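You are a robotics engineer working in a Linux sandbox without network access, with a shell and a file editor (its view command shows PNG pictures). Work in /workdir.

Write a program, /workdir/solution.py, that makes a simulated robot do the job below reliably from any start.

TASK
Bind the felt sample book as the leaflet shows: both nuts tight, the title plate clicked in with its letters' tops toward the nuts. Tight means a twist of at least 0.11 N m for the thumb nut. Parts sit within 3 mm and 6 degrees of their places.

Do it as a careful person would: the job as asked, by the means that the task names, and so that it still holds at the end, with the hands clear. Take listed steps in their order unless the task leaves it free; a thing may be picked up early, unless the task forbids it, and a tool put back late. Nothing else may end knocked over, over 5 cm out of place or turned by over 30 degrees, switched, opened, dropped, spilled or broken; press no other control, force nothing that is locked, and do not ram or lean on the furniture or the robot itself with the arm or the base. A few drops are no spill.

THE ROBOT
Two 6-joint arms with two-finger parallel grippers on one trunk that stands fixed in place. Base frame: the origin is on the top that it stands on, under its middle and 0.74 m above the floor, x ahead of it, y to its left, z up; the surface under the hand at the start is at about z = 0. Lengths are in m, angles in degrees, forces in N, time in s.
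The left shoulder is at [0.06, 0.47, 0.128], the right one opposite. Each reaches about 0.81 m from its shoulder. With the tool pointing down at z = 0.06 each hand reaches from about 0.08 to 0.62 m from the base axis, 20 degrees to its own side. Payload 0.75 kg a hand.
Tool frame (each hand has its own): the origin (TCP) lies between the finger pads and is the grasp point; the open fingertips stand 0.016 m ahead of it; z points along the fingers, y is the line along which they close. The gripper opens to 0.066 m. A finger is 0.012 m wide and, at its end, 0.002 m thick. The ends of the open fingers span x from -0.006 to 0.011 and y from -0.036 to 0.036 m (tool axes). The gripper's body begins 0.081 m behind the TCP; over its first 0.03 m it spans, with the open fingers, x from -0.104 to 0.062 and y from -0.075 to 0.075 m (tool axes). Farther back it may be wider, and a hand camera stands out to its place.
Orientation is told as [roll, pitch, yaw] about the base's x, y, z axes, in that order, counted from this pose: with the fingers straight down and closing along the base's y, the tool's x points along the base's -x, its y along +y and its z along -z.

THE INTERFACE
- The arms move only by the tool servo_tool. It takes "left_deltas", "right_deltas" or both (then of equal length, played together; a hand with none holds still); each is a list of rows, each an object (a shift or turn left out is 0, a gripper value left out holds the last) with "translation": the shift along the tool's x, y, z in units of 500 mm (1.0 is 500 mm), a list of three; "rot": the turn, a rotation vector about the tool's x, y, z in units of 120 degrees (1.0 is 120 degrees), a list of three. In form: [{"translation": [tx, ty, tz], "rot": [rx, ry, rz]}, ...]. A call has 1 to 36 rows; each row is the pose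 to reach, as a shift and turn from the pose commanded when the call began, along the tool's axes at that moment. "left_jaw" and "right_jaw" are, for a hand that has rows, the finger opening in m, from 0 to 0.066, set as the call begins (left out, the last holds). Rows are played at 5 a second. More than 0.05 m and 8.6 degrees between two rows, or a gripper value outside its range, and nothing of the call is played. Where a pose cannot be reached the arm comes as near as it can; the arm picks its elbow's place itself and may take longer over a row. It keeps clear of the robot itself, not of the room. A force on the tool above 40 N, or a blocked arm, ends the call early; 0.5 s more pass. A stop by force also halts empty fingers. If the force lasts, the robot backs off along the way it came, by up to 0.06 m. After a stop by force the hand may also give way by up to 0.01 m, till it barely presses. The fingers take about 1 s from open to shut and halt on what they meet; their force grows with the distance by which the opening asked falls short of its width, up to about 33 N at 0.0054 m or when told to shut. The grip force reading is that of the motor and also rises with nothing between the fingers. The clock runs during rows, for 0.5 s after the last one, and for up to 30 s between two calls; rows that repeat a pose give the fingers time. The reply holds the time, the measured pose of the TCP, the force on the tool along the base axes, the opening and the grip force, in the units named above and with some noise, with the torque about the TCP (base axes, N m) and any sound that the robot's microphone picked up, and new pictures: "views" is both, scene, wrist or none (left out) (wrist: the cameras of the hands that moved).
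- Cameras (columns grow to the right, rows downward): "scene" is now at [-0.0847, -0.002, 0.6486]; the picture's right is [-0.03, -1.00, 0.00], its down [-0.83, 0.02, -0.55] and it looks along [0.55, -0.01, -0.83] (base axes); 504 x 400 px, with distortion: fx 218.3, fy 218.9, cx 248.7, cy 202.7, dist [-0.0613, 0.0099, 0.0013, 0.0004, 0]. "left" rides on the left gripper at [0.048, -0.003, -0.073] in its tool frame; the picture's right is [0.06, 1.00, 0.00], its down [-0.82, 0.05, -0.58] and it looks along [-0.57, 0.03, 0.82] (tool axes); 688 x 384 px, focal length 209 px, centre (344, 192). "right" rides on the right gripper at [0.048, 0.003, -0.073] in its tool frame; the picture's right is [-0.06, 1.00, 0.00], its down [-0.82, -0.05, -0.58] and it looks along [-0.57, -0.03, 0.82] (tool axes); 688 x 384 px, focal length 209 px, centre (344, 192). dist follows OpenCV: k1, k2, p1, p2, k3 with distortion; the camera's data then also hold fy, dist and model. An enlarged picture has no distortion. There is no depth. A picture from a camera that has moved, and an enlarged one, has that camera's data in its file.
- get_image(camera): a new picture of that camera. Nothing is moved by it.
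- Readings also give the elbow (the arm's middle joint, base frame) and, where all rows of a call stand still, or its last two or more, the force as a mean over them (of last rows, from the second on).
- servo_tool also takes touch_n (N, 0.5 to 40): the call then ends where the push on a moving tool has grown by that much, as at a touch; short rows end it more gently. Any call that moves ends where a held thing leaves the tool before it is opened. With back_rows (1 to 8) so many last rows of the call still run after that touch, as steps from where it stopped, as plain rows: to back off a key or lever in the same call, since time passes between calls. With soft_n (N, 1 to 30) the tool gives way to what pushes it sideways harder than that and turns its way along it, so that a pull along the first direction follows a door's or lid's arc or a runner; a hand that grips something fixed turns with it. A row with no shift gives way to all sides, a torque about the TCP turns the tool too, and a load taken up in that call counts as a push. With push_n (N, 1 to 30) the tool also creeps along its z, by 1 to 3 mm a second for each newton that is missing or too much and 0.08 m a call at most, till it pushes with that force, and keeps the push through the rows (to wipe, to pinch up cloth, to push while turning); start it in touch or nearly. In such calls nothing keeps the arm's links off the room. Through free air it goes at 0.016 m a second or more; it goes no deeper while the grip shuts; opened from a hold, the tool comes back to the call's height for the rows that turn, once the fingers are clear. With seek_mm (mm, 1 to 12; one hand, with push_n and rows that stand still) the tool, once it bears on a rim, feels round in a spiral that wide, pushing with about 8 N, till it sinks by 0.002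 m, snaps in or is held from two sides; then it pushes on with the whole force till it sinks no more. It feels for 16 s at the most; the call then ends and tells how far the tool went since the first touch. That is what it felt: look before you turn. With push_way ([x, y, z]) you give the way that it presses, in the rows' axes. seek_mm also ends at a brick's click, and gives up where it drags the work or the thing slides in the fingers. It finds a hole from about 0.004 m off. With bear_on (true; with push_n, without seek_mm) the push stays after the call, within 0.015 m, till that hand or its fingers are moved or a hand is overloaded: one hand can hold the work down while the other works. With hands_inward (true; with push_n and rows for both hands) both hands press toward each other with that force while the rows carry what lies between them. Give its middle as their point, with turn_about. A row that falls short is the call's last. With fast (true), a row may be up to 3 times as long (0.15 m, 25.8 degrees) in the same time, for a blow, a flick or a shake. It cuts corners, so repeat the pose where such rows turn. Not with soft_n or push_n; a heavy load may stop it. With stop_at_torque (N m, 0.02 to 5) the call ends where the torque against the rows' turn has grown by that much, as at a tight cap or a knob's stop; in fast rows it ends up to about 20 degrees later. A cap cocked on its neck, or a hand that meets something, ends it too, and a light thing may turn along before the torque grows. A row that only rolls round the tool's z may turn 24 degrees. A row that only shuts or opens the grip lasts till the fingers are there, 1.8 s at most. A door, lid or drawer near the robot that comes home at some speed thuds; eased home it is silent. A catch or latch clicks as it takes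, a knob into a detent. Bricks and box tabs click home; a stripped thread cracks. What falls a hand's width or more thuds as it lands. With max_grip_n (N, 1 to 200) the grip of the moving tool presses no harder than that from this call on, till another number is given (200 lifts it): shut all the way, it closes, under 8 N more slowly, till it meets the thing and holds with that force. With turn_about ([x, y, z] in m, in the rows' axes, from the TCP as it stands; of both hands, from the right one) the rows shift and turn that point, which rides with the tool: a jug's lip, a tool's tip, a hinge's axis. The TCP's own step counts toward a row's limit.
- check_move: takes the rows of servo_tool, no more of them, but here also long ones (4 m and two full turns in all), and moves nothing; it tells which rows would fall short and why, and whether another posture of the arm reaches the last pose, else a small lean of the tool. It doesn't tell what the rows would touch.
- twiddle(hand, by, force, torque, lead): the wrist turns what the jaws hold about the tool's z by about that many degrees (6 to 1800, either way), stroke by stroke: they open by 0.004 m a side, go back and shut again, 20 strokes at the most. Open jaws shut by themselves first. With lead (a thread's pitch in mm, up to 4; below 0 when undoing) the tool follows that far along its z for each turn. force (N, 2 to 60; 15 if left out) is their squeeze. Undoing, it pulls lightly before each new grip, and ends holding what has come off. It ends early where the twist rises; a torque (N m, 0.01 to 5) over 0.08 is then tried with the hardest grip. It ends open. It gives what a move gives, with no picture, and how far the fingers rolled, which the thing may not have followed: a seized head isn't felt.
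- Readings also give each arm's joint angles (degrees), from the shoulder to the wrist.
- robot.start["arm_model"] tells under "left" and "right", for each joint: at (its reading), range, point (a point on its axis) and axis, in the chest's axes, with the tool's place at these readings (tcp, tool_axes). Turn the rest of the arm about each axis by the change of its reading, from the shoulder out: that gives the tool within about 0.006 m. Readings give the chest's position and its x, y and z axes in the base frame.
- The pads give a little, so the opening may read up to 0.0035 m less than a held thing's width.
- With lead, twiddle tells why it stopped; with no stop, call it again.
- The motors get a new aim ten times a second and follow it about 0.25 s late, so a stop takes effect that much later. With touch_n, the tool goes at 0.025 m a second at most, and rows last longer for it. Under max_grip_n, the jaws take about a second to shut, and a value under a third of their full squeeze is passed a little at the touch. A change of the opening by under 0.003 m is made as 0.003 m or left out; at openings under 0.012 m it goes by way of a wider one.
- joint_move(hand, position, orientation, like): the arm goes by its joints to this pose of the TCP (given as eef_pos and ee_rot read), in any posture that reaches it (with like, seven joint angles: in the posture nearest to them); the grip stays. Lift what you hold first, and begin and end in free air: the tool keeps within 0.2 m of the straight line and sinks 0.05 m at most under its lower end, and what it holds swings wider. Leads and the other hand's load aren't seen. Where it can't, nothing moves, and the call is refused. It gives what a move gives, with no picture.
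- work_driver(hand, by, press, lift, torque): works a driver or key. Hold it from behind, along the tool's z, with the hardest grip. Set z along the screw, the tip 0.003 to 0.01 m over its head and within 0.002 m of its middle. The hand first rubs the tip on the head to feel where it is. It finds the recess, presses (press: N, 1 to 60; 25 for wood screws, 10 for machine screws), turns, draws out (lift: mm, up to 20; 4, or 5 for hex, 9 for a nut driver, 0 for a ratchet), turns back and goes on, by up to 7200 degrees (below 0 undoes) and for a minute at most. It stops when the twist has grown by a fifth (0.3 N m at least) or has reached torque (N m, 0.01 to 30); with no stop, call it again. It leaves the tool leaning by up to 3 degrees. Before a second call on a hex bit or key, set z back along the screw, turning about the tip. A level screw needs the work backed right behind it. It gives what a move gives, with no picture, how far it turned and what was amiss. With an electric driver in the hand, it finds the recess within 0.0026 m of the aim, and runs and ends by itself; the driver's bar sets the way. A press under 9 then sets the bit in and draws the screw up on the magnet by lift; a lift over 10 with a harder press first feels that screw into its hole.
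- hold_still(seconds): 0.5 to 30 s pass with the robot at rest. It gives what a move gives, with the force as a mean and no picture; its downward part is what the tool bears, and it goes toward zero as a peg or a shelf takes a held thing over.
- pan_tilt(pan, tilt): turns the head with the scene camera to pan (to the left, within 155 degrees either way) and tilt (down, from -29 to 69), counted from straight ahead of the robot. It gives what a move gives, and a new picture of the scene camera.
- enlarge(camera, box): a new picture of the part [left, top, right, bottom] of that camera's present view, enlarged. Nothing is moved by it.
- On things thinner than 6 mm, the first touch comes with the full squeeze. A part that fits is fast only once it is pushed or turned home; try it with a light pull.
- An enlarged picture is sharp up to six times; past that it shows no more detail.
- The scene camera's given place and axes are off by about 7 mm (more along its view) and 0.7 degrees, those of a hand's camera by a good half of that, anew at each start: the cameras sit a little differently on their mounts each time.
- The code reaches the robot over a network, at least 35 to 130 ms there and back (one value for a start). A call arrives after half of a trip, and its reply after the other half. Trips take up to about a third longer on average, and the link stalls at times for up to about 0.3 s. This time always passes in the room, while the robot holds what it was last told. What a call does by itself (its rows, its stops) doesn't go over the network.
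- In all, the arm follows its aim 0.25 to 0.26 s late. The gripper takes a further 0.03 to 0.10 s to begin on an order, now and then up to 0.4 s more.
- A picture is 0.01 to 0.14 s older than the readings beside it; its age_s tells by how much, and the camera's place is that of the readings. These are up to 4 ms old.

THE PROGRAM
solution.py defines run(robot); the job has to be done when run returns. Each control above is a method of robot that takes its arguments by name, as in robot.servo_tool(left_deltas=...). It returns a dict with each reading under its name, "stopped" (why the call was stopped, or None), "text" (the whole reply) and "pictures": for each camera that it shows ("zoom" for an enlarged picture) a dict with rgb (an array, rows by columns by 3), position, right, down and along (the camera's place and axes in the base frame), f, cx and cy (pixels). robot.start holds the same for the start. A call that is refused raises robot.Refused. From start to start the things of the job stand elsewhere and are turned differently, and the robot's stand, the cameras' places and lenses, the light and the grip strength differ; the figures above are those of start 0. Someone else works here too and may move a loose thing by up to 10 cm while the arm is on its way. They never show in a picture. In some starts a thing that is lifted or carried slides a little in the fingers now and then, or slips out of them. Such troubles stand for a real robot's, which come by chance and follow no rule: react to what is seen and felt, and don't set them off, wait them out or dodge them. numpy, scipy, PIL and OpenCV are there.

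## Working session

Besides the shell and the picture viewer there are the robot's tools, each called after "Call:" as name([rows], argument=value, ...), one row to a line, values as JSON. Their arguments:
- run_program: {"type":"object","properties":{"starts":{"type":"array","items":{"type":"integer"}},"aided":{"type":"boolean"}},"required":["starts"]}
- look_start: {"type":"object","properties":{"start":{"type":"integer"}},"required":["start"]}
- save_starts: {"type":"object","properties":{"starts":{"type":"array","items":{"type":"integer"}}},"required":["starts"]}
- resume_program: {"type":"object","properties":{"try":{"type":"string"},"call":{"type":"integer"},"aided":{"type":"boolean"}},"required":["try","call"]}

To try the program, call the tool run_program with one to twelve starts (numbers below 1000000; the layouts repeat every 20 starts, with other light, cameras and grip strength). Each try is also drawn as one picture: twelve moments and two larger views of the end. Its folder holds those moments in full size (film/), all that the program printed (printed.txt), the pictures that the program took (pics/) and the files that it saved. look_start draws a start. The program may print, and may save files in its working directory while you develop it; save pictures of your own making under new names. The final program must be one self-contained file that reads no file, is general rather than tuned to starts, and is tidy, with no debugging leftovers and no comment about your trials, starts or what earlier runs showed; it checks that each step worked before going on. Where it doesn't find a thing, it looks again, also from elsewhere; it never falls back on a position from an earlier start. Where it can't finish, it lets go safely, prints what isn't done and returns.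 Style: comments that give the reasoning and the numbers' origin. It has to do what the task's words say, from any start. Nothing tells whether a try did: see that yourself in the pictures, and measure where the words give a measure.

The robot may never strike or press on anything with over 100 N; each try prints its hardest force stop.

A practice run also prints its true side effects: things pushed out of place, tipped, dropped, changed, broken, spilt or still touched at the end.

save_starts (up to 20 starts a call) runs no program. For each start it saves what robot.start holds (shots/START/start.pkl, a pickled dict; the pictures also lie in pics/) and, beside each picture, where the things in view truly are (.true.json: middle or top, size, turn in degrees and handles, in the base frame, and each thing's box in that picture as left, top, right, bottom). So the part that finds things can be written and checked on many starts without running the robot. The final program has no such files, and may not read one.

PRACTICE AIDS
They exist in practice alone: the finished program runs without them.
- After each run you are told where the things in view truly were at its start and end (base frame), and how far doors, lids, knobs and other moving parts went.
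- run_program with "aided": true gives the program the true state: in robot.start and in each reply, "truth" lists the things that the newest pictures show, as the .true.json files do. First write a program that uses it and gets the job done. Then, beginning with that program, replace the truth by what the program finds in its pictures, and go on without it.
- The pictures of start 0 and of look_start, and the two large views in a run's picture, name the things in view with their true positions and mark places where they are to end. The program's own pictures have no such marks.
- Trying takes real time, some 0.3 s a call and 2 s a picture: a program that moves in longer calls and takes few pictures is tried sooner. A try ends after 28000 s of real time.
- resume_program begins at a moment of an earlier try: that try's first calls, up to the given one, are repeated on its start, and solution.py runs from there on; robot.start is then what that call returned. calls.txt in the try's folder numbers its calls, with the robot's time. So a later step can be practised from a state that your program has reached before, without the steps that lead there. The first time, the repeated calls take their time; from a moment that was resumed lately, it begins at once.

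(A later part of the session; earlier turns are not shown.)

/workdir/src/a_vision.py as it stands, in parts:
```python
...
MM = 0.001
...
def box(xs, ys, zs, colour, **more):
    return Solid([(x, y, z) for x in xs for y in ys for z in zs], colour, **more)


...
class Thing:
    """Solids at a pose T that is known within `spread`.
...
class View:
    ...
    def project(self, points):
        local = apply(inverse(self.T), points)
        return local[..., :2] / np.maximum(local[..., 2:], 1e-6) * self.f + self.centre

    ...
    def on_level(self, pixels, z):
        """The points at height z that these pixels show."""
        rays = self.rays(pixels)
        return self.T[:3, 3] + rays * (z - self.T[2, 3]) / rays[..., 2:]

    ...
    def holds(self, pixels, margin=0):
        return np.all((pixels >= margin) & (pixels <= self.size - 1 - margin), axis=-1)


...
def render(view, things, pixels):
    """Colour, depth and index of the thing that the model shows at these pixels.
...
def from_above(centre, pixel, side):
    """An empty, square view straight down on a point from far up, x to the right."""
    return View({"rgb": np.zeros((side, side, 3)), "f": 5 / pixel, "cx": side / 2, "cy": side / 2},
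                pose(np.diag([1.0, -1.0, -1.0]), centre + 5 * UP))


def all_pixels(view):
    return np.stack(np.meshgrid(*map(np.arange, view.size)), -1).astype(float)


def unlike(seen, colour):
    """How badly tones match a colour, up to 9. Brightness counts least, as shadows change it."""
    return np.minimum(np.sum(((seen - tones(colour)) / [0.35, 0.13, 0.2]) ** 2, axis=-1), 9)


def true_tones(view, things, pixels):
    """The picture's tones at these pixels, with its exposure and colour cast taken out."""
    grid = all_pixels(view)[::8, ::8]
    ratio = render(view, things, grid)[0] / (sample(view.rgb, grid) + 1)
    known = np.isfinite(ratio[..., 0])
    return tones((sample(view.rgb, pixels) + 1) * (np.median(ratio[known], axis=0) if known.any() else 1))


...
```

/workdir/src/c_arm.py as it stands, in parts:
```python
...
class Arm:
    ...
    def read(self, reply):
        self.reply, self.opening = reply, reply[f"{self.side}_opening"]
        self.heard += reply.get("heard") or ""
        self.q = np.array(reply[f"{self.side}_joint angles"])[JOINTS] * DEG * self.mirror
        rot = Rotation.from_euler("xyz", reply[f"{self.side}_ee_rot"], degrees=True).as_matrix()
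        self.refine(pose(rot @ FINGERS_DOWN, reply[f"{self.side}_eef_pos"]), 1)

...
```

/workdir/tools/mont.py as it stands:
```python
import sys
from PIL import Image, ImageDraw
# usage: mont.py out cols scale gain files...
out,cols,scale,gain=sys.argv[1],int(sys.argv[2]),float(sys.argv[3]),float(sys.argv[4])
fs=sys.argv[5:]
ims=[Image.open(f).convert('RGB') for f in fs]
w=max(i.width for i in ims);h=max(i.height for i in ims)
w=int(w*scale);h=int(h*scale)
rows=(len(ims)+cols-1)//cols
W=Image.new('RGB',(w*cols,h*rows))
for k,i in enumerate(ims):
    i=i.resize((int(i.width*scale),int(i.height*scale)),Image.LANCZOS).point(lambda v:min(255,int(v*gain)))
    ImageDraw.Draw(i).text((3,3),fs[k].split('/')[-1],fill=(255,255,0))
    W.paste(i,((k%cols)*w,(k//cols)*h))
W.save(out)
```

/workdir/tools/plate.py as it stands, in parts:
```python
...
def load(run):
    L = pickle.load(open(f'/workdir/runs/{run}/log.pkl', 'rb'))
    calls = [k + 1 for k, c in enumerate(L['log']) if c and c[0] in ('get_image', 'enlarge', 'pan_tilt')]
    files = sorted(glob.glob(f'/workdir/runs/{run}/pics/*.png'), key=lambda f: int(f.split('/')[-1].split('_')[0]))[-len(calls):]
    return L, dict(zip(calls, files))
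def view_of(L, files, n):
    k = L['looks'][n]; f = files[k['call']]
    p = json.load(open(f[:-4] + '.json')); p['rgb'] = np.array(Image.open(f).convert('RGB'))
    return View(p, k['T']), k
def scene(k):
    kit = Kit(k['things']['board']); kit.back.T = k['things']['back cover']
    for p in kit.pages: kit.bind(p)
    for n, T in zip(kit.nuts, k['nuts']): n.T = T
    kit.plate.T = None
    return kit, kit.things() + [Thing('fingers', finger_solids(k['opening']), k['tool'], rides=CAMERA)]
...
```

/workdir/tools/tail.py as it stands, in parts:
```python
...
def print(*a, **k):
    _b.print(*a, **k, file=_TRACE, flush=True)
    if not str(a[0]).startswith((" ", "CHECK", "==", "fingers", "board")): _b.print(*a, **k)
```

```bash
cd /workdir; sed -n 431,850p src/d_job.py
```

```text
            plan = self.choose(back, self.flat_grips(back), lambda arm, grip: [nest])
            if plan is None or self.kit.nested():
                return
            arm, grip, _ = plan
            self.travel(arm, raised(back.T @ grip, 0.045), jaw=WIDE_OPEN)
            self.close_on(arm, back, grip)
            arm.move(raised(arm.tool(), 0.02), raised(nest, 0.02) @ inverse(arm.grip), pace=4 * MM)
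            back.T = arm.tool() @ arm.grip
            self.book_shows(arm, IN_NEST)  # this tells how it sits in the fingers
            arm.move(raised(nest, 0.009) @ inverse(arm.grip), pace=4 * MM)
            aligned = leeway_of([0.35, 0.35, 1], [0.6, 1.5, 0.25])
            arm.settle(raised(nest, 0.006), arm.grip, aligned, tries=20)
            arm.nudge(nest, arm.grip, aligned, touching=True)
            # It may have landed on a corner again; rubbed round in a small circle, it drops in.
            circle = [pose(at=3 * MM * spin[0]) for spin in turn(np.outer(np.arange(8), UP) * 60 * DEG)] + [np.eye(4)]
            arm.move(*[shift @ nest @ inverse(arm.grip) for shift in circle], pace=2 * MM, touching=True, bear=2)
            self.release(arm)

    def release(self, arm, rise=0.04):
        """Open by 3.5 mm a side, more than the hand strays as it rises, and draw straight up."""
        part, arm.held = arm.held, None
        part.T, part.rides = arm.tool() @ arm.grip, None
        if part in self.kit.spacers:  # so much would push the felt that stands 3 mm beside it: get above that first
            arm.hold(2, jaw=part.width + 0.002)
            arm.move(raised(arm.tool(), 0.005), touching=True)
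        arm.hold(2, jaw=part.width + 0.007)
        arm.move(raised(arm.tool(), rise), pace=12 * MM)

    def put_down(self, arm, tool):
        """Let the held part go from 1 mm above a tool pose."""
        self.travel(arm, raised(tool, 0.01))
        arm.move(raised(tool, 0.004), pace=4 * MM)
        arm.settle(raised(tool, 0.001), np.eye(4), leeway_of([3, 3, 1], 2), touching=True)
        self.release(arm)

    def look_at_held(self, arm):
        """Find the held part and the book in one picture, so that the camera's own error drops out."""
        part = arm.held
        part.T = arm.tool() @ arm.grip
        self.kit.disturb()
        was = self.kit.back.T, arm.grip  #D
        found = part in self.look(arm, (part if part in self.kit.pages else self.kit.cover).corners()).found
        print("   back moved", gap(self.kit.back.T, was[0]) / leeway_of(1, 1), "grip", gap(arm.grip, was[1]) / leeway_of(1, 1))  #D
        if not found:
            raise Setback("it is not in the fingers as it should be")

    def offset(self, arm, place):
        """How far the held part is from a place in the back cover's axes."""
        return gap(arm.tool() @ arm.grip, self.kit.back.T @ place)

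    def engage(self, arm, entry, beside, aligned, sink=-0.005, under=-0.002):
        """Lower the held part to `sink` above an entry (back cover's axes); it has to be seen `under` that height.

        It first waits `beside` the entry, where it does not hide it from the camera. Then it is brought
        within the leeway `aligned` just above it, and goes down. If it lands short, it rises and tries anew.
        """
        def over(height, aside):
            return arm.arched(self.kit.back.T @ pose(at=aside) @ entry, height)

        def show(what):  #D
            print("  ", what, self.offset(arm, entry) / leeway_of(1, 1), arm.reply[f"{arm.side}_force"])  #D
#D
        self.travel(arm, over(0.015, beside) @ inverse(arm.grip))
        if not (self.book_checked or self.book_shows(arm, IN_NEST) or self.book_shows(arm, JOLTED)):
            raise Setback("the book is not where it was")
        for k in range(6):
            aside = 0.6 * MM * spiral(k)  # the pictures may be a millimetre off
            arm.move(over(0.007, beside) @ inverse(arm.grip), pace=8 * MM)
            self.look_at_held(arm)
            show("beside")  #D
            arm.move(over(0.004, aside) @ inverse(arm.grip), pace=8 * MM)
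            arm.settle(over(0.0025, aside), arm.grip, aligned, tries=25)
            show("aligned")  #D
            for _ in range(3):  # a step down lands within about 1.5 mm
                arm.nudge(over(sink, aside), arm.grip, aligned * [0.9, 0.9, 1.7, 2.5, 2, 0.9], touching=True)
                show("engaged")  #D
                if self.offset(arm, entry)[2] < sink + 0.0025:
                    break
            if self.offset(arm, entry)[2] < under:
                self.look_at_held(arm)
                show("seen")  #D
                if self.offset(arm, entry)[2] < under:
                    return
            touched = arm.tool()
            arm.move(raised(touched, 0.008), touching=True)
            if arm.held in self.kit.nuts and not self.book_shows(arm, IN_NEST):
                show("bitten")  #D
                return arm.move(touched, pace=4 * MM, touching=True)  # it has bitten after all, and lifts the book
        raise Setback("it does not go on")

    def check_seat(self, part):
        """The part has to show in its seat, and the cover not 2 mm above it, where the posts widen."""
        for spread in (IN_NEST, JOLTED):
            self.kit.bind(part)
            self.kit.back.spread = spread
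            if part is self.kit.cover:
                part.spread = at_least(part.spread, spread_of([0.1, 0.1, 3], [2, 2, 0.1]))
            view = self.look(self.working, self.kit.back.corners())
            if part in view.found:
                break
        share, off = presence(view, view.things, part), gap(part.T, self.kit.back.T @ part.seat)
        print("  lies", part in view.found, f"{share:.2f}", off / leeway_of(1, 1))  #D
        if share < 0.6 or part is self.kit.cover and off[2] > 0.7 * MM:  # most of its face has to show its colour
            part.rides = None
            raise Setback("it does not lie in its seat")

    # ------------------------------------------------------------ the pages

    def add_page(self, page):
        """Thread a leaf, a spacer or the front cover onto the posts."""
        if self.kit.hangs(page) and not page.misses:  # a grip on it would tip the book
            page.misses = 1
            spine = apply(page.T, [0.003, 0, page.rise])
            self.shove(page, self.kit.back.T[:3, 0], spine + 0.003 * UP, spine - 0.008 * UP, bear=0)
            raise Setback("it hung on the posts")
        if self.kit.seated(page):  # it may have fallen into place
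            with suppress(Setback):
                return self.check_seat(page)
        tips = pose(at=POST_TOP * UP)
        arm = self.take(page, raised(tips, 0.002))
        beside = np.array([-0.01 - page.width / 4, 0, 0])  # a wider page hides more of the book's spine
        # Half a millimetre of play; 0.35 degrees of yaw take half of that at the holes, 40 mm out.
        self.engage(arm, tips, beside, leeway_of([0.45, 0.45, 1.2], [0.8, 1.5, 0.35]))
        self.slide_down(arm, page, tips)
        self.release(arm)
        self.check_seat(page)

    def slide_down(self, arm, page, tips):
        """Lead a page down the posts. Off centre, it catches where they widen, and is then tried a little aside.

        It is let go 2.5 mm above its seat, where the fingers are clear of the felt under it.
        """
        def below(depth, centred=LEDGE):
            return arm.arched(self.kit.back.T @ pose(at=aside - centred * UP) @ tips, centred - depth)

        def sinks(goal, enough):
            for _ in range(2):
                if -self.offset(arm, tips)[2] < enough:
                    arm.nudge(goal, arm.grip, straight, touching=True)
                    show("ledge" if enough == past else "down")  #D
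            return -self.offset(arm, tips)[2] >= past

        def show(what):  #D
            print("  ", what, self.offset(arm, tips) / leeway_of(1, 1), arm.reply[f"{arm.side}_force"])  #D
#D
        seat = POST_TOP - page.seat[2, 3]
        past, straight = min(LEDGE + 0.002, seat - 0.0007), leeway_of([0.4, 0.4, 2], [2, 3, 0.3])
        for k in range(10):
            aside = 0.25 * MM * spiral(k)  # this close, the pictures may be half a millimetre off
            arm.settle(below(0.006), arm.grip, leeway_of([0.6, 0.6, 2.5], [1.2, 2, 0.45]), tries=8, touching=True)
            show("centred")  #D
            if sinks(below(min(0.015, seat + 0.001)), past):
                end = below(seat - 0.0025, centred=seat - 0.0025)
                if -self.offset(arm, tips)[2] < seat - 0.007:
                    arm.move(end @ inverse(arm.grip), pace=4 * MM, touching=True)
                if sinks(end, seat - 0.005):
                    return
            arm.nudge(below(0.006), arm.grip, straight, touching=True)
            self.look_at_held(arm)
        raise Setback("it catches on the posts")

    # ------------------------------------------------------------ the nuts

    def spun(self, arm, tool):
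        """The turns that give a tool pose every heading, first the one with the wrist toward its shoulder."""
        handy = unit(np.cross(UP, tool[:3, 3] - arm.points[0]))
        facing = turn(UP * (np.arctan2(*handy[1::-1]) - np.arctan2(*tool[1::-1, 1])))
        return [spin @ facing for spin in SPINS]

    def turn_up(self, nut):
        """Turn a tipped nut upward as far as the hand may lean, and set it down in the open.

        That is 80 degrees at best: an upturned nut then falls on its side, and from there upright.
        """
        def tilt_left(grip, lean):
            rot = crosswise(1, lean) @ grip[:3, :3].T
            return round(np.arccos(np.clip(rot[2, 2], -1, 1)) / (10 * DEG)), rot

        leans = (0, 20, -20, 33, 43, -37)  # farther, and the hand's body would touch the board
        plans = [(*tilt_left(grip, lean), arm, grip) for arm, grip in self.nut_grips(nut, leans) for lean in leans]
        for _, rot, arm, grip in sorted(plans, key=lambda plan: plan[0]):
            # By now the leaves are gone, and the board is bare between their rails.
            spot = apply(self.kit.board.T, [-0.02, arm.sign * 0.175, BOARD_TOP - (nut.shape() @ rot[2]).min() + 1 * MM])
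            goals = [pose(spin @ rot, spot) for spin in self.spun(arm, pose(rot, spot) @ grip)]
            plan = self.choose(nut, [(arm, grip)], lambda arm, grip: goals)
            if plan:
                self.pick(arm, nut, grip)
                self.put_down(arm, plan[2] @ inverse(arm.grip))
                raise Setback("it lay tipped and has been turned")
        raise Setback("no grip reaches it")

    def add_nut(self, nut):
        if not self.kit.seated(nut):
            self.start_nut(nut)
        self.check_seat(nut)
        self.checkpoint("nut on")  #D
        self.tighten(nut)

    def start_nut(self, nut):
        """Stand a nut on the nearer free post."""
        if nut.T[2, 2] < np.cos(15 * DEG):
            self.turn_up(nut)
        taken = [np.sign(other.seat[1, 3]) for other in self.kit.nuts if other.rides is self.kit.back]
        tip = min((np.array([x * MM, y * MM, POST_TOP]) for x, y, _ in HOLES if np.sign(y) not in taken),
                  key=lambda tip: np.linalg.norm(apply(self.kit.back.T, tip) - nut.T[:3, 3]))

        def goals(arm, grip):
            at = apply(self.kit.back.T, tip)
            return [pose(spin, at) for spin in self.spun(arm, pose(at=at) @ grip)]

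        plan = self.choose(nut, self.nut_grips(nut, (0, 15, 28, 40)), goals)
        if plan is None:
            raise Setback("no grip reaches it")
        arm, grip, goal = plan
        entry = inverse(self.kit.back.T) @ goal
        nut.seat = raised(entry, -LEAD_IN)
        self.pick(arm, nut, grip)
        aside = -0.012 * unit(np.cross(UP, (entry @ grip)[:3, 1]))
        # A nut that has missed stands on the post's tip, so any depth that a picture can tell is enough.
        self.engage(arm, entry, aside, leeway_of([0.4, 0.4, 1.2], [1, 1, 10]), under=-0.0007)
        self.release(arm, rise=0.02)

    def tighten(self, nut):
        """Run a nut down in strokes of the last joint alone, so that the hand stays over the post.

        It counts as tight when two new grips have each met the twist TIGHT within 55 degrees,
        which the pads' give and the wrist's lag take up.
        """
        def around(aside=0):
            # The finger ends go just past the head, but stay above the plate's frame, which they sweep over.
            post = apply(self.kit.back.T @ nut.seat, 0.0035 * UP) + aside
            post[2] = max(post[2], self.kit.cover.corners()[:, 2].max() + 0.0035)
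            upright = pose(pointing(unit(np.cross(UP, post - arm.points[0])), 0), post)
            return np.r_[arm.solve(upright, arm.easy)[:5], STROKE]

        def look():
            self.kit.disturb()
            view = self.look(arm)
            if nut not in view.found and presence(view, view.things, nut) < 0.6:
                raise Setback("it is not on its post")
            nut.seat[2, 3] = (inverse(self.kit.back.T) @ nut.T)[2, 3]
            return view

        def check_book():
            """Only the nest keeps the book from turning with the nut. From so close, its far end is hard to judge."""
            if not ((self.kit.cover in look().found or self.book_shows(arm, JOLTED)) and self.kit.nested(3 * MM)):
                raise Setback("the book has left its nest")

        arm, friction, snug, proofs = self.by_nearness(nut.T)[0], [], False, 0
        self.travel(arm, raised(arm.tool(around()), 0.022), jaw=0.03)
        look()
        for k in range(6):  # an idle stroke shows the wrist's friction, and its axis in the pictures
            arm.roll(-STROKE / 3)
            friction.append(arm.twist())
            if k % 2:
                self.look(arm)
        print("   friction", np.array(friction), arm.errors[MOUNT] / leeway_of(1, 1))  #D
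        arm.roll(2 * STROKE)
        check_book()
        arm.move(arm.tool(around()), pace=8 * MM)
        for _ in range(45):  # the thread is ten strokes long; the rest allows for empty ones, to centre the hand
            # Rolling shakes the other joints out of their friction, so the command is mended after it.
            # A snug nut could slip off the pads' edge, so it is then taken nearer to their middle.
            goal = around(-0.5 * snug * arm.tool()[:3, :3] @ PAD)
            miss = gap(arm.tool(goal), arm.tool())[:3]
            aim = np.r_[(arm.aim + 0.7 * (goal - arm.q))[:5], STROKE]
            if np.linalg.norm(miss[:2]) > 2 * MM or not -3 * MM < miss[2] < 1.7 * MM:
                arm.play([aim])
                arm.roll(-STROKE)
                print("   dry", miss / MM)  #D
            else:
                arm.play([aim], jaw=0)
                if arm.opening < nut.width - 4 * MM:
                    raise Setback("the fingers missed it")
                twists, step, start, steady = [0.0], 8 * DEG, arm.tool(), True
                arm.aim = aim + arm.bend(4)  # bearing down keeps the light book in its nest
                while arm.aim[5] > -STROKE and twists[-1] < TIGHT and steady:
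                    arm.roll(-step)
                    twists.append(arm.twist() - np.mean(friction))
                    step = (8 if max(twists[-3:]) > 0.07 else 33) * DEG  # small steps near the end spare the thread
                    # A hand that strays by 2.5 mm would drag the book.
                    steady = np.all(np.abs(gap(arm.tool(), start)[:3] + 1.5 * MM * UP) < 2.5 * MM)
                snug = twists[-1] >= TIGHT or snug and arm.aim[5] > STROKE - 55 * DEG
                # A hand that binds against the post can feign a rising twist, but not at once in a new grip.
                proofs += twists[-1] >= TIGHT and arm.aim[5] > STROKE - 55 * DEG and arm.opening > nut.width - 4 * MM
                print(f"   stroke nut {(nut.seat[2, 3] - POST_TOP) / MM:.1f} miss", miss / MM, "went", gap(arm.tool(), start)[:3] / MM, arm.opening, np.array(twists[1:]))  #D
                arm.play([np.r_[aim[:5], arm.aim[5]]])
                arm.hold(1, jaw=0.026)
                nut.seat[2, 3] -= PITCH * (STROKE - arm.q[5]) / (2 * np.pi)
                if proofs == 2:
                    arm.move(raised(arm.tool(), 0.03), pace=8 * MM)
                    look()
                    return
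            arm.roll(STROKE - arm.aim[5])
            check_book()
        raise Setback("it does not get tight")

    # ------------------------------------------------------------ the title plate

    def read_letters(self, plate):
        """Set the plate's x toward its letters' tops, which hold a sixth more ink than their feet (F, T, R)."""
        arm = self.hover(plate.T[:3, 3], 0.05)
        view = arm and self.look(arm, plate.corners())
        if not view or plate not in view.found:
            raise Setback("it is not where it was")
        face = np.array([[(x, y, 5.3) for y in np.arange(-26, 26, 0.25)] for x in np.arange(-8, 8.1, 0.25)]) * MM
        light = sample(view.rgb, view.project(apply(plate.T, face))).mean(-1)
        ink = np.mean(1 - light / light.max(0), axis=1)
        ink = ink[ink >= (ink.max() + ink.min()) / 2]
        print("  ink", ink.mean(), ink[-8:].mean() / ink[:8].mean())  #D
        if ink.mean() < 0.2:  # the letters cover 0.4 of their band
            raise Setback("it lies face down")
        if ink[-8:].mean() < ink[:8].mean():
            plate.T = plate.T @ pose(turn(UP * np.pi))

    def add_plate(self, plate):
        """Lay the plate in its frame, its letters' tops toward the nuts (the back cover's x), and click it in."""
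        if self.kit.seated(plate) and self.snapped():
            return self.check_seat(plate)
        self.read_letters(plate)
        rim = raised(plate.seat, 0.002)
        arm = self.take(plate, rim)
        grip = inverse(arm.grip)
        for k in range(4):
            if k:  # it rests on the frame's rim, near enough to its seat to be taken up there
                plate.T = raised(plate.T, 0.001)
                self.close_on(arm, plate, grip)
            # It goes only 1 mm into its frame unpressed, too little to see: the click will tell.
            self.engage(arm, rim, 0.012 * UP, leeway_of([0.45, 0.45, 1.2], [1, 1.5, 0.6]), sink=-0.0015, under=0.0035)
            self.release(arm, rise=0.025)
            self.check_seat(plate)
            self.click_in(arm, plate)
            self.check_seat(plate)
            if self.snapped():
                return
            print("  no click")  #D
        plate.rides = None
        raise Setback("it does not click")

    def snapped(self):
        """The plate's catch is the only thing here that snaps."""
        return any("snap" in arm.heard for arm in self.arms)

    def click_in(self, arm, plate):
        """Press on the plate's middle with the fingers shut, harder and harder until it snaps."""
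        rot = plate.T[:3, :3] @ crosswise(arm.sign)
        tool = pose(rot, apply(plate.T, [0, 0, 0.0065]) - rot @ PAD)  # its face, while it stands 1 mm proud
        arm.move(raised(tool, 0.02), jaw=0)
        arm.move(raised(tool, 0.004), pace=6 * MM)
        arm.settle(raised(tool, 0.002), np.eye(4), leeway_of([1.2, 1.2, 1], 2))
        arm.nudge(raised(tool, -0.002), np.eye(4), leeway_of([1.2, 1.2, 1], 2), touching=True)
        for force in range(6, 24, 4):
            if not self.snapped():
                arm.press(force)
                print("  press", force, gap(arm.tool(), tool) / leeway_of(1, 1), arm.reply[f"{arm.side}_force"], arm.reply.get("heard"))  #D
        arm.press(0)
        arm.move(raised(tool, 0.025), pace=8 * MM, touching=True)
        arm.hold(2, jaw=gape(plate))

    # ------------------------------------------------------------ the whole

    def withdraw(self):
        """After a setback: lay down what is still held, open, and rise."""
        arm = self.working
        if arm is None:
            return
        arm.hold(2)  # fingers that have lost their load shut meanwhile
        if arm.held and arm.opening > arm.held.width - 4 * MM:
            self.put_down(arm, arm.taken_from)
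        else:
            if arm.held:
                arm.held.T, arm.held.rides, arm.held = arm.tool() @ arm.grip, None, None
            arm.hold(2, jaw=min(WIDE_OPEN, arm.opening + 0.009))
            arm.move(raised(arm.tool(), 0.03), pace=8 * MM, touching=True)
        arm.resync()  # after a stop the arm sags, by about 5 mm, below the pose that its rows count from

    def persist(self, step, part):
        """After each setback the part is sought anew, as it may have slipped or been moved, and the book is checked."""
        self.book_checked = False
        for setbacks in range(16):
            try:
                if setbacks:
                    self.withdraw()
                    if part.rides is not self.kit.back:
                        part.lose()
                found = part.T is not None or self.find(part)
                if setbacks or not found or not self.kit.nested():
                    self.nest_book()
                if not (found or self.find(part)):  # a stray book may have hidden it
                    break
                return step(part)
            except Setback as setback:
                print(f"{part.name}: {setback}")
        raise Setback(f"the {part.name} " + ("is nowhere to be seen" if part.T is None else "does not go in place"))


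def run(robot):
    """Put the parts in place in the leaflet's order, and leave the hands open and clear of the book."""
    binder, left = Binder(robot), []
    try:
        binder.prepare()
        kit = binder.kit
        left = [(binder.add_page, page) for page in kit.pages] + [(binder.add_nut, nut) for nut in kit.nuts]
        left.append((binder.add_plate, kit.plate))
        while left:
            print("==", left[0][1].name)  #D
            binder.persist(*left[0])
            binder.checkpoint(left[0][1].name)  #D
            left.pop(0)
        print("The book is bound.")
    except Setback as setback:
        print(f"Stopped: {setback}. Not done:", ", ".join(part.name for _, part in left) or "the whole book")
        with suppress(Setback):
            binder.withdraw()
    if binder.working:
        with suppress(Setback):
            binder.park(binder.working)
```

```bash
cd /workdir; grep -n -A60 "shoved" runs/075_start249/trace.txt | head -120; python - <<'E'
exec(open('/workdir/tools/plate.py').read())
L, files = load('075_start249')
for n in range(len(L['looks'])):
    k = L['looks'][n]
    print(n, k['call'], files[k['call']], k['T'][:3,3]*1000)
E
```

```text
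12:  shoved title plate -14 15 [444.68  -1.79  20.91] [472.67  -1.05  20.91] [2.2  0.54 1.51] [5.0, 5.4, -0.4]
13-TRUTH [{'name': 'title plate', 'centre': [0.492, -0.006, 0.015], 'size': [0.06, 0.02, 0.006], 'yaw': -85.0, 'tilt': 0, 'foot_top_z': [0.012, 0.018]}]
14:CHECKPOINT 40 shoved
15-  look 6 call 43 right blur 1.3 met 0.85 of 322 back cover:0/0 thumb nut:57/60 thumb nut:0/0
16-  candidate [483.72   2.3   20.  ]
17-  look 7 call 46 left blur 6.6 met 0.77 of 293 back cover:0/0 thumb nut:0/0 thumb nut:0/0
18-  ways [(121, 3), (119, 1), (119, 3), (118, 1), (118, 1), (118, 1), (117, 1), (117, 1)] [485.54   3.06  11.26]
19-  look 8 call 49 right blur 2.3 met 0.90 of 581 back cover:60/69 thumb nut:47/60 thumb nut:68/92
20-  look 9 call 50 right blur 0.8 met 0.91 of 571 back cover:7/8 thumb nut:44/61 thumb nut:62/88
21-  look 10 call 51 right blur 0.7 met 0.90 of 568 back cover:6/8 thumb nut:43/56 thumb nut:63/90
22-  nest [True, True] [-2.17 -1.08  0.    0.    0.   -1.81]
23-  shut 0.055 [ -17.93    2.84    4.01 1000.  ]
24-  look 11 call 59 right blur 1.3 met 0.59 of 524 back cover:0/0 thumb nut:19/37 thumb nut:7/135
25-  look 12 call 75 right blur 1.8 met 0.90 of 655 back cover:62/70 thumb nut:43/59 thumb nut:73/94
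26-  look 13 call 76 right blur 0.8 met 0.91 of 649 back cover:62/69 thumb nut:48/59 thumb nut:72/93
27-  nest [True, True] [ 2.44 -0.47  0.    0.    0.   -0.58]
28-  shut 0.055 [ -17.96    2.06    3.7  1000.  ]
29-  look 14 call 82 right blur 1.1 met 0.69 of 549 back cover:0/1 thumb nut:27/36 thumb nut:22/143
30-  look 15 call 97 right blur 1.7 met 0.87 of 631 back cover:34/65 thumb nut:43/61 thumb nut:66/91
31-  look 16 call 98 right blur 0.8 met 0.87 of 630 back cover:30/65 thumb nut:45/61 thumb nut:66/91
32-  nest [True, True] [-0.64 -0.62  0.    0.    0.   -0.11]
33-  look 17 call 101 left blur 3.9 met 0.91 of 287 back cover:0/0 thumb nut:0/0 thumb nut:0/0
34-  ink 0.42527714 1.1922116
35-  lay out -1.9053959521131227 right [-0.44  0.02 -0.9 ] [-0.5  -0.02 -0.87] [ 452.55 -176.58   22.  ]
36-  look 18 call 104 right blur 1.5 met 0.89 of 198 back cover:0/0 thumb nut:0/0 thumb nut:0/0
37-  shut 0.0188 [  -0.86    3.56    5.19 1000.  ]
38-title plate: it lay badly and has been moved
39-  look 19 call 120 right blur 1.3 met 0.94 of 398 back cover:0/0 thumb nut:31/37 thumb nut:43/51
40-  look 20 call 122 right blur 0.8 met 0.93 of 297 back cover:0/0 thumb nut:0/0 thumb nut:41/45
41-  look 21 call 124 right blur 0.9 met 0.95 of 294 back cover:0/0 thumb nut:39/46 thumb nut:0/0
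42-  look 22 call 126 right blur 1.1 met 1.00 of 353 back cover:2/2 thumb nut:0/0 thumb nut:0/0
43-  look 23 call 128 right blur 0.9 met 0.98 of 432 back cover:9/9 thumb nut:0/0 thumb nut:18/23
44-  candidate [ 452.87 -178.22   20.  ]
45-  look 24 call 130 right blur 1.8 met 0.92 of 275 back cover:0/0 thumb nut:0/0 thumb nut:0/0
46-  look 25 call 132 right blur 1.0 met 0.98 of 151 back cover:0/0 thumb nut:0/0 thumb nut:0/0
47-  look 26 call 134 right blur 1.1 met 0.97 of 294 back cover:1/1 thumb nut:0/0 thumb nut:0/0
48-  look 27 call 136 right blur 1.0 met 0.99 of 277 back cover:1/1 thumb nut:33/34 thumb nut:0/0
49-  look 28 call 138 right blur 0.8 met 0.98 of 507 back cover:21/21 thumb nut:22/29 thumb nut:48/48
50-  look 29 call 140 right blur 1.1 met 0.95 of 393 back cover:9/9 thumb nut:4/7 thumb nut:7/11
51-  look 30 call 142 right blur 0.9 met 0.97 of 450 back cover:15/15 thumb nut:11/16 thumb nut:14/18
52-  candidate [ 450.91 -178.1    20.  ]
53-  look 31 call 144 right blur 1.1 met 0.92 of 260 back cover:0/0 thumb nut:0/0 thumb nut:0/0
54-  candidate [ 451.64 -180.03   20.  ]
55-  look 32 call 146 right blur 1.0 met 0.97 of 547 back cover:27/27 thumb nut:18/24 thumb nut:26/38
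56-  look 33 call 149 left blur 1.2 met 0.95 of 331 back cover:2/2 thumb nut:18/20 thumb nut:32/42
57-  look 34 call 151 left blur 1.0 met 0.98 of 412 back cover:7/7 thumb nut:12/17 thumb nut:0/0
58-  look 35 call 153 left blur 1.2 met 0.97 of 474 back cover:1/1 thumb nut:12/21 thumb nut:13/17
59-  look 36 call 155 left blur 1.3 met 0.91 of 310 back cover:0/0 thumb nut:33/49 thumb nut:5/9
60-  look 37 call 157 left blur 1.2 met 0.99 of 374 back cover:0/0 thumb nut:0/0 thumb nut:0/0
61-  look 38 call 159 left blur 1.0 met 0.97 of 374 back cover:0/0 thumb nut:7/11 thumb nut:5/6
62-  candidate [279.55 -61.2   20.  ]
63-  look 39 call 162 right blur 1.5 met 0.90 of 449 back cover:13/22 thumb nut:0/0 thumb nut:50/72
64-  candidate [279.55 -31.2   20.  ]
65-  look 40 call 164 right blur 1.2 met 0.85 of 580 back cover:52/77 thumb nut:18/31 thumb nut:37/67
66-  look 41 call 167 left blur 1.3 met 0.99 of 181 back cover:0/0 thumb nut:0/0 thumb nut:0/0
67-  candidate [430.86  44.53  20.  ]
68-  look 42 call 169 left blur 2.2 met 0.97 of 231 back cover:0/0 thumb nut:0/0 thumb nut:0/0
69-  candidate [414.36  44.53  20.  ]
70-  candidate [423.36  59.53  20.  ]
71-  look 43 call 171 left blur 1.3 met 0.99 of 331 back cover:0/0 thumb nut:0/0 thumb nut:0/0
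72-  look 44 call 173 left blur 1.0 met 0.94 of 280 back cover:0/0 thumb nut:3/4 thumb nut:0/0
73-  look 45 call 176 right blur 1.3 met 0.88 of 621 back cover:40/64 thumb nut:43/59 thumb nut:65/90
74-  look 46 call 178 right blur 0.9 met 0.95 of 400 back cover:0/0 thumb nut:29/34 thumb nut:30/45
0 12 /workdir/runs/075_start249/pics/982_left.png [302.54 248.83 259.49]
1 14 /workdir/runs/075_start249/pics/984_left.png [319.37 152.59 199.81]
2 19 /workdir/runs/075_start249/pics/989_right.png [ 332.32 -245.78  260.05]
3 21 /workdir/runs/075_start249/pics/991_right.png [ 329.09 -160.83  199.16]
4 24 /workdir/runs/075_start249/pics/994_zoom.png [394.18 -73.41 133.1 ]
5 26 /workdir/runs/075_start249/pics/996_right.png [427.69 -66.75 114.8 ]
6 43 /workdir/runs/075_start249/pics/1014_right.png [381.62 -86.12 198.07]
7 46 /workdir/runs/075_start249/pics/1017_zoom.png [416.24  73.46 146.74]
8 49 /workdir/runs/075_start249/pics/1020_zoom.png [277.39 -48.62 190.  ]
9 50 /workdir/runs/075_start249/pics/1021_zoom.png [277.46 -48.55 190.13]
10 51 /workdir/runs/075_start249/pics/1022_zoom.png [277.49 -48.45 190.26]
11 59 /workdir/runs/075_start249/pics/1030_zoom.png [296.31 -67.35 106.8 ]
12 75 /workdir/runs/075_start249/pics/1046_zoom.png [275.9  -47.78 189.95]
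13 76 /workdir/runs/075_start249/pics/1047_zoom.png [275.99 -47.72 190.14]
14 82 /workdir/runs/075_start249/pics/1054_zoom.png [297.13 -67.23 110.62]
15 97 /workdir/runs/075_start249/pics/1069_zoom.png [275.79 -45.88 190.06]
16 98 /workdir/runs/075_start249/pics/1070_zoom.png [275.83 -45.89 190.16]
17 101 /workdir/runs/075_start249/pics/1073_zoom.png [418.84  70.12 122.56]
18 104 /workdir/runs/075_start249/pics/1076_right.png [493.47 -72.86 100.37]
19 120 /workdir/runs/075_start249/pics/1093_right.png [ 417.36 -205.9   227.83]
20 122 /workdir/runs/075_start249/pics/1095_right.png [ 433.75 -227.42  227.44]
21 124 /workdir/runs/075_start249/pics/1097_right.png [ 408.85 -154.13  216.08]
22 126 /workdir/runs/075_start249/pics/1099_right.png [ 326.34 -236.97  227.82]
23 128 /workdir/runs/075_start249/pics/1101_right.png [ 329.36 -141.99  228.74]
24 130 /workdir/runs/075_start249/pics/1103_zoom.png [ 417.   -203.39  168.24]
25 132 /workdir/runs/075_start249/pics/1105_right.png [ 431.45 -318.95  230.53]
26 134 /workdir/runs/075_start249/pics/1107_right.png [ 325.71 -325.    226.86]
27 136 /workdir/runs/075_start249/pics/1109_right.png [390.65 -85.65 198.93]
28 138 /workdir/runs/075_start249/pics/1111_right.png [313.21 -71.36 216.74]
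29 140 /workdir/runs/075_start249/pics/1113_right.png [ 224.54 -244.73  228.33]
30 142 /workdir/runs/075_start249/pics/1115_right.png [ 230.18 -149.59  229.97]
31 144 /workdir/runs/075_start249/pics/1117_right.png [ 219.56 -335.27  227.48]
32 146 /workdir/runs/075_start249/pics/1119_right.png [229.92 -49.   225.58]
33 149 /workdir/runs/075_start249/pics/1122_left.png [401.24 156.17 221.52]
34 151 /workdir/runs/075_start249/pics/1124_left.png [322.69 132.35 229.74]
35 153 /workdir/runs/075_start249/pics/1126_left.png [220.96 136.39 229.7 ]
36 155 /workdir/runs/075_start249/pics/1128_left.png [422.79 225.69 230.73]
37 157 /workdir/runs/075_start249/pics/1130_left.png [316.82 227.04 231.25]
38 159 /workdir/runs/075_start249/pics/1132_left.png [215.44 232.46 232.87]
39 162 /workdir/runs/075_start249/pics/1136_zoom.png [ 258.51 -100.82  168.29]
40 164 /workdir/runs/075_start249/pics/1138_zoom.png [260.43 -70.98 167.27]
41 167 /workdir/runs/075_start249/pics/1141_left.png [412.84 319.24 231.7 ]
42 169 /workdir/runs/075_start249/pics/1143_zoom.png [377.31  98.68 162.03]
43 171 /workdir/runs/075_start249/pics/1145_left.png [305.52 319.16 228.24]
44 173 /workdir/runs/075_start249/pics/1147_left.png [204.22 325.64 232.07]
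45 176 /workdir/runs/075_start249/pics/1150_zoom.png [276.82 -47.78 189.86]
46 178 /workdir/runs/075_start249/pics/1152_right.png [ 414.91 -204.57  229.06]
47 180 /workdir/runs/075_start249/pics/1154_right.png [ 436.77 -225.23  226.12]
48 182 /workdir/runs/075_start249/pics/1156_right.png [ 408.59 -154.86  215.18]
49 184 /workdir/runs/075_start249/pics/1158_right.png [ 327.47 -233.93  225.65]
50 186 /workdir/runs/075_start249/pics/1160_right.png [ 330.93 -139.88  229.01]
51 188 /workdir/runs/075_start249/pics/1162_right.png [ 434.27 -318.    228.17]
52 190 /workdir/runs/075_start249/pics/1164_right.png [ 325.9  -323.66  226.93]
53 192 /workdir/runs/075_start249/pics/1166_right.png [391.63 -84.11 199.67]
54 194 /workdir/runs/075_start249/pics/1168_right.png [312.13 -70.8  216.52]
55 196 /workdir/runs/075_start249/pics/1170_right.png [ 223.63 -243.57  226.5 ]
56 198 /workdir/runs/075_start249/pics/1172_right.png [ 229.09 -146.94  228.55]
57 200 /workdir/runs/075_start249/pics/1174_zoom.png [ 414.17 -205.81  168.26]
58 202 /workdir/runs/075_start249/pics/1176_right.png [ 220.58 -336.22  227.21]
59 204 /workdir/runs/075_start249/pics/1179_right.png [229.46 -50.6  229.25]
60 207 /workdir/runs/075_start249/pics/1182_left.png [403.55 154.79 217.38]
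61 209 /workdir/runs/075_start249/pics/1184_left.png [321.96 134.63 230.1 ]
62 211 /workdir/runs/075_start249/pics/1186_left.png [222.49 133.77 229.  ]
63 213 /workdir/runs/075_start249/pics/1188_left.png [420.81 224.26 231.02]
64 215 /workdir/runs/075_start249/pics/1190_left.png [314.82 228.01 230.8 ]
65 217 /workdir/runs/075_start249/pics/1192_left.png [213.7  231.25 231.15]
66 220 /workdir/runs/075_start249/pics/1195_zoom.png [256.06 -84.07 167.08]
67 223 /workdir/runs/075_start249/pics/1198_left.png [416.58 315.68 231.93]
68 225 /workdir/runs/075_start249/pics/1200_zoom.png [368.44  98.67 161.18]
69 227 /workdir/runs/075_start249/pics/1202_left.png [309.38 319.35 232.18]
70 229 /workdir/runs/075_start249/pics/1204_left.png [204.14 326.05 232.77]
```

```bash
cd /workdir; P=runs/075_start249/pics; python tools/mont.py /tmp/m.png 2 1 1.5 $P/1093_right.png $P/1095_right.png $P/1103_zoom.png $P/1101_right.png $P/1017_zoom.png $P/1073_zoom.png
```

```text
(no output)
```

View /tmp/m.png

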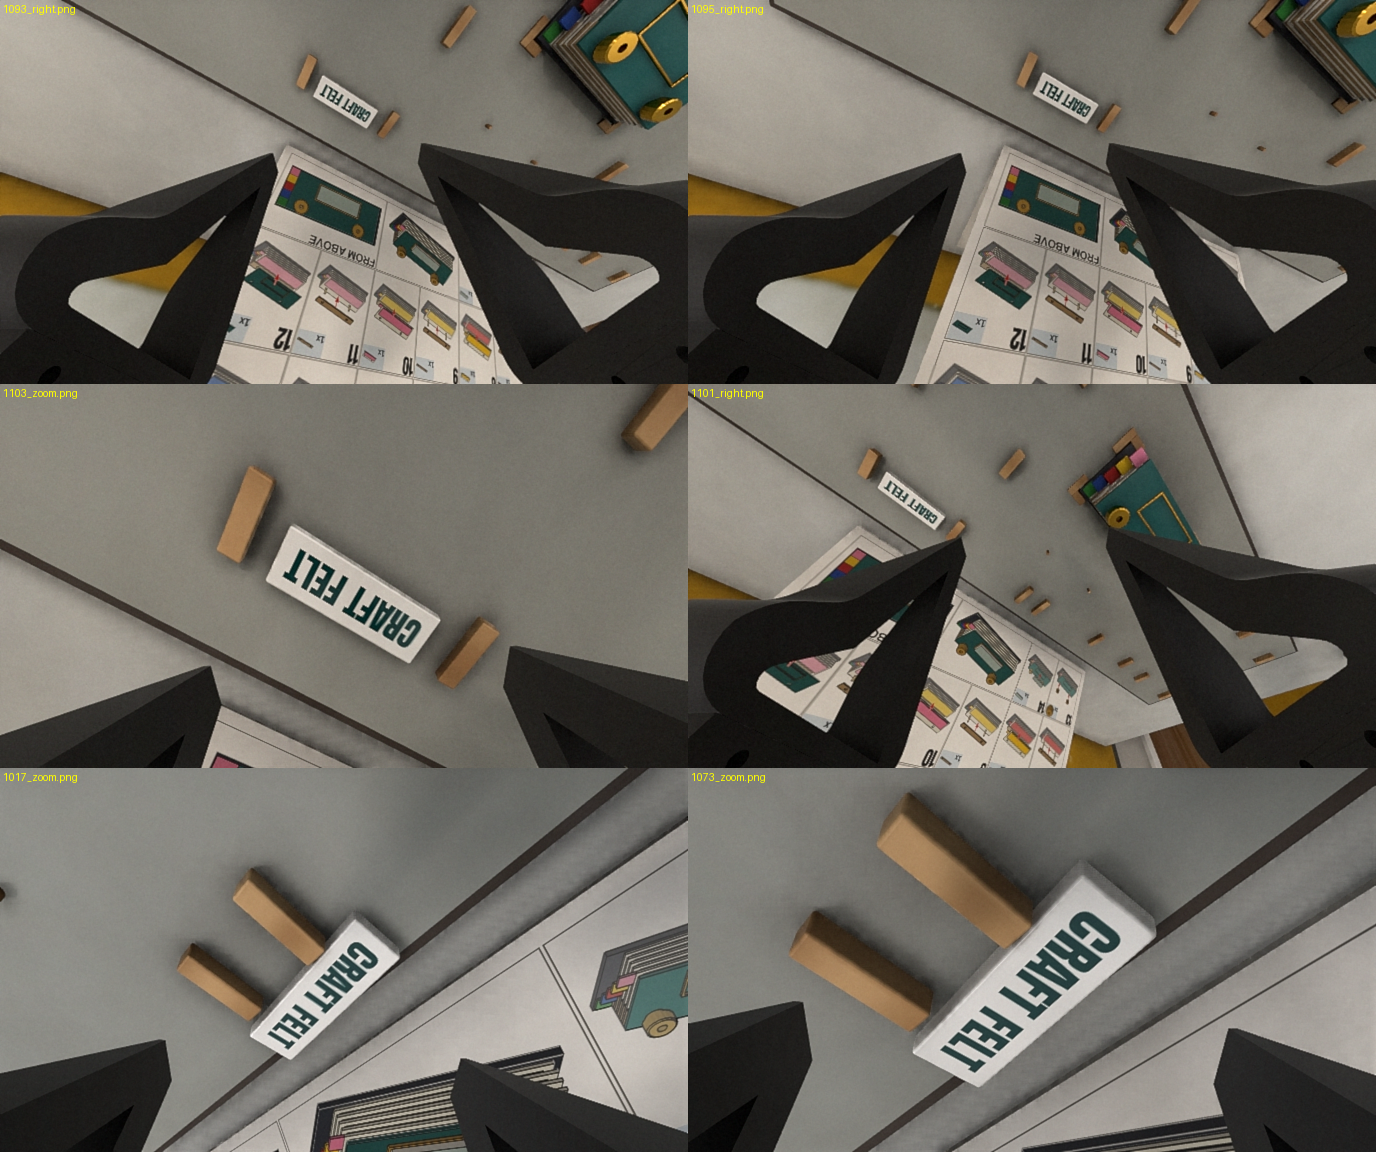

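```bash
cd /workdir; cat > /tmp/pl2.py <<'E'
exec(open('/workdir/tools/plate.py').read())
def lp(view, others, part, near, allowed, mode):
    pixel = 1.5 * MM
    ground = from_above(near, pixel, 340)
    points = ground.on_level(all_pixels(ground), near[2])
    pixels = view.project(points)
    expected = render(view, others, pixels)[0]
    usable = view.holds(pixels) & np.isfinite(expected[..., 0]) & allowed(points)
    seen = true_tones(view, others, pixels)
    if mode == 'close':
        seen0 = seen.copy()
        seen[..., 0] = cv2.morphologyEx(seen[..., 0].astype(np.float32), cv2.MORPH_CLOSE, np.ones((3, 3)))
    misfit = np.nan_to_num(unlike(seen, expected))
    sketch = from_above(part.middle, pixel, 101)
    solids = part.solids
    if mode in ('band', 'bandgrey'):
        solids = solids + [box((-5.5, 5.5), (-26, 26), (5, 5.4), None if mode == 'band' else (70, 80, 78))]
    pattern = render(sketch, [Thing("", solids, np.eye(4))], all_pixels(sketch))[0]
    colours = np.unique([solid.colour for solid in solids if solid.colour is not None], axis=0)
    gains = [((misfit - unlike(seen, colour)) * usable).astype(np.float32) for colour in colours]
    if mode == 'ink':
        gains = [np.maximum(gains[0], np.minimum(2, (misfit - unlike(seen, np.array([25., 39, 39]))) * usable)).astype(np.float32)]
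    masks = [np.isclose(pattern, colour, atol=1).all(-1).astype(np.float32) for colour in colours]
    yaws = np.arange(0, 360, part.yaw_step)
    scores = np.array([sum(cv2.filter2D(gain, -1, cv2.warpAffine(mask, turning, mask.shape))
                           for gain, mask in zip(gains, masks))
                       for turning in (cv2.getRotationMatrix2D(tuple(sketch.centre), yaw, 1) for yaw in yaws.tolist())])
    best, found = scores.max(0) / np.sum(masks) * allowed(points), []
    while len(found) < 3:
        row, column = np.unravel_index(best.argmax(), best.shape)
        found.append((round(float(best.max()), 2), *(points[row, column][:2] / MM).round().astype(int).tolist(), int(yaws[scores[:, row, column].argmax()]) % 180))
        best[np.linalg.norm(points - points[row, column], axis=-1) < 2 * part.width] = 0
    return found
for run, looks in (('075_start249', (6, 7, 17, 19, 20, 21, 23, 24, 30, 31, 38, 39, 41)),):
    L, files = load(run)
    for n in looks:
        view, k = view_of(L, files, n)
        kit, others = scene(k)
        near = view.on_level(view.centre, 0.02)
        for mode in ('plain', 'band', 'ink'):
            print(n, mode, lp(view, others, kit.plate, near, kit.within, mode))
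E
time python /tmp/pl2.py
```

```text
6 plain [(0.76, 484, 2, 4), (0.0, 364, 230, 0), (0.0, 385, 191, 56)]
6 band [(2.45, 484, 2, 4), (0.0, 364, 230, 0), (0.0, 385, 191, 56)]
6 ink [(1.25, 484, 2, 4), (0.1, 298, 18, 0), (0.0, 364, 230, 0)]
7 plain [(0.92, 485, 3, 8), (0.0, 387, -69, 0), (0.0, 366, -30, 56)]
7 band [(2.21, 483, 5, 4), (0.14, 518, 26, 100), (0.01, 387, -69, 0)]
7 ink [(1.91, 485, 3, 8), (0.0, 387, -69, 0), (0.0, 366, -30, 56)]
17 plain [(1.33, 483, 4, 4), (0.0, 455, -106, 168), (0.0, 365, -4, 28)]
17 band [(2.55, 483, 4, 4), (0.25, 519, -14, 80), (0.15, 516, 28, 112)]
17 ink [(2.24, 483, 4, 4), (0.18, 513, -23, 68), (0.03, 531, -59, 172)]
19 plain [(0.21, 535, -232, 144), (0.07, 537, -272, 24), (0.05, 429, -37, 24)]
19 band [(1.23, 453, -178, 0), (0.18, 529, -259, 16), (0.09, 429, -37, 24)]
19 ink [(0.72, 453, -179, 0), (0.33, 285, -37, 88), (0.21, 535, -232, 144)]
20 plain [(0.25, 536, -251, 56), (0.06, 455, -61, 20), (0.03, 452, -179, 0)]
20 band [(1.08, 454, -179, 0), (0.23, 529, -260, 8), (0.12, 455, -61, 20)]
20 ink [(0.74, 452, -179, 0), (0.25, 536, -251, 56), (0.07, 455, -61, 20)]
21 plain [(0.2, 454, -204, 0), (0.18, 536, -242, 84), (0.06, 418, -186, 84)]
21 band [(1.15, 452, -179, 0), (0.16, 454, -227, 0), (0.14, 536, -242, 68)]
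21 ink [(0.97, 452, -179, 0), (0.22, 454, -219, 0), (0.18, 536, -242, 84)]
23 plain [(0.55, 453, -177, 0), (0.18, 535, -237, 96), (0.03, 526, -89, 112)]
23 band [(1.78, 453, -177, 0), (0.15, 535, -237, 96), (0.06, 526, -89, 112)]
23 ink [(1.03, 453, -177, 0), (0.99, 274, -23, 0), (0.8, 273, 18, 0)]
24 plain [(0.5, 453, -180, 0), (0.06, 535, -235, 120), (0.02, 426, -72, 20)]
24 band [(0.96, 453, -180, 0), (0.06, 532, -225, 144), (0.05, 534, -169, 0)]
24 ink [(1.08, 453, -180, 0), (0.06, 535, -235, 120), (0.02, 426, -72, 20)]
30 plain [(0.72, 451, -178, 0), (0.52, 526, -240, 88), (0.38, 174, -19, 44)]
30 band [(1.95, 451, -177, 0), (0.73, 178, -25, 48), (0.46, 526, -240, 88)]
30 ink [(1.28, 285, 9, 4), (1.18, 451, -178, 0), (1.15, 304, 50, 88)]
31 plain [(0.87, 451, -180, 0), (0.52, 526, -256, 88), (0.07, 503, -291, 0)]
31 band [(1.92, 452, -180, 0), (0.47, 526, -256, 88), (0.33, 382, -310, 100)]
31 ink [(0.99, 451, -180, 0), (0.52, 526, -256, 88), (0.07, 503, -291, 0)]
38 plain [(1.15, 280, -43, 4), (0.05, 129, 65, 136), (0.04, 157, 94, 156)]
38 band [(1.45, 279, -40, 0), (0.42, 297, -109, 92), (0.07, 406, 157, 60)]
38 ink [(2.64, 286, -44, 4), (2.1, 301, -1, 128), (1.8, 288, -85, 0)]
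39 plain [(0.01, 399, -39, 112), (0.01, 209, 19, 52), (0.01, 170, 10, 176)]
39 band [(0.03, 399, -39, 112), (0.03, 209, 19, 52), (0.01, 167, 19, 20)]
39 ink [(0.1, 306, 66, 20), (0.03, 341, 45, 76), (0.02, 398, -38, 116)]
41 plain [(0.87, 401, 20, 148), (0.77, 428, 50, 164), (0.67, 369, 46, 16)]
41 band [(0.87, 410, 16, 156), (0.77, 428, 52, 164), (0.72, 374, 34, 12)]
41 ink [(0.87, 401, 20, 148), (0.77, 428, 50, 164), (0.67, 369, 46, 16)]
real	0m24.418s
user	0m29.804s
sys	0m1.370s
```

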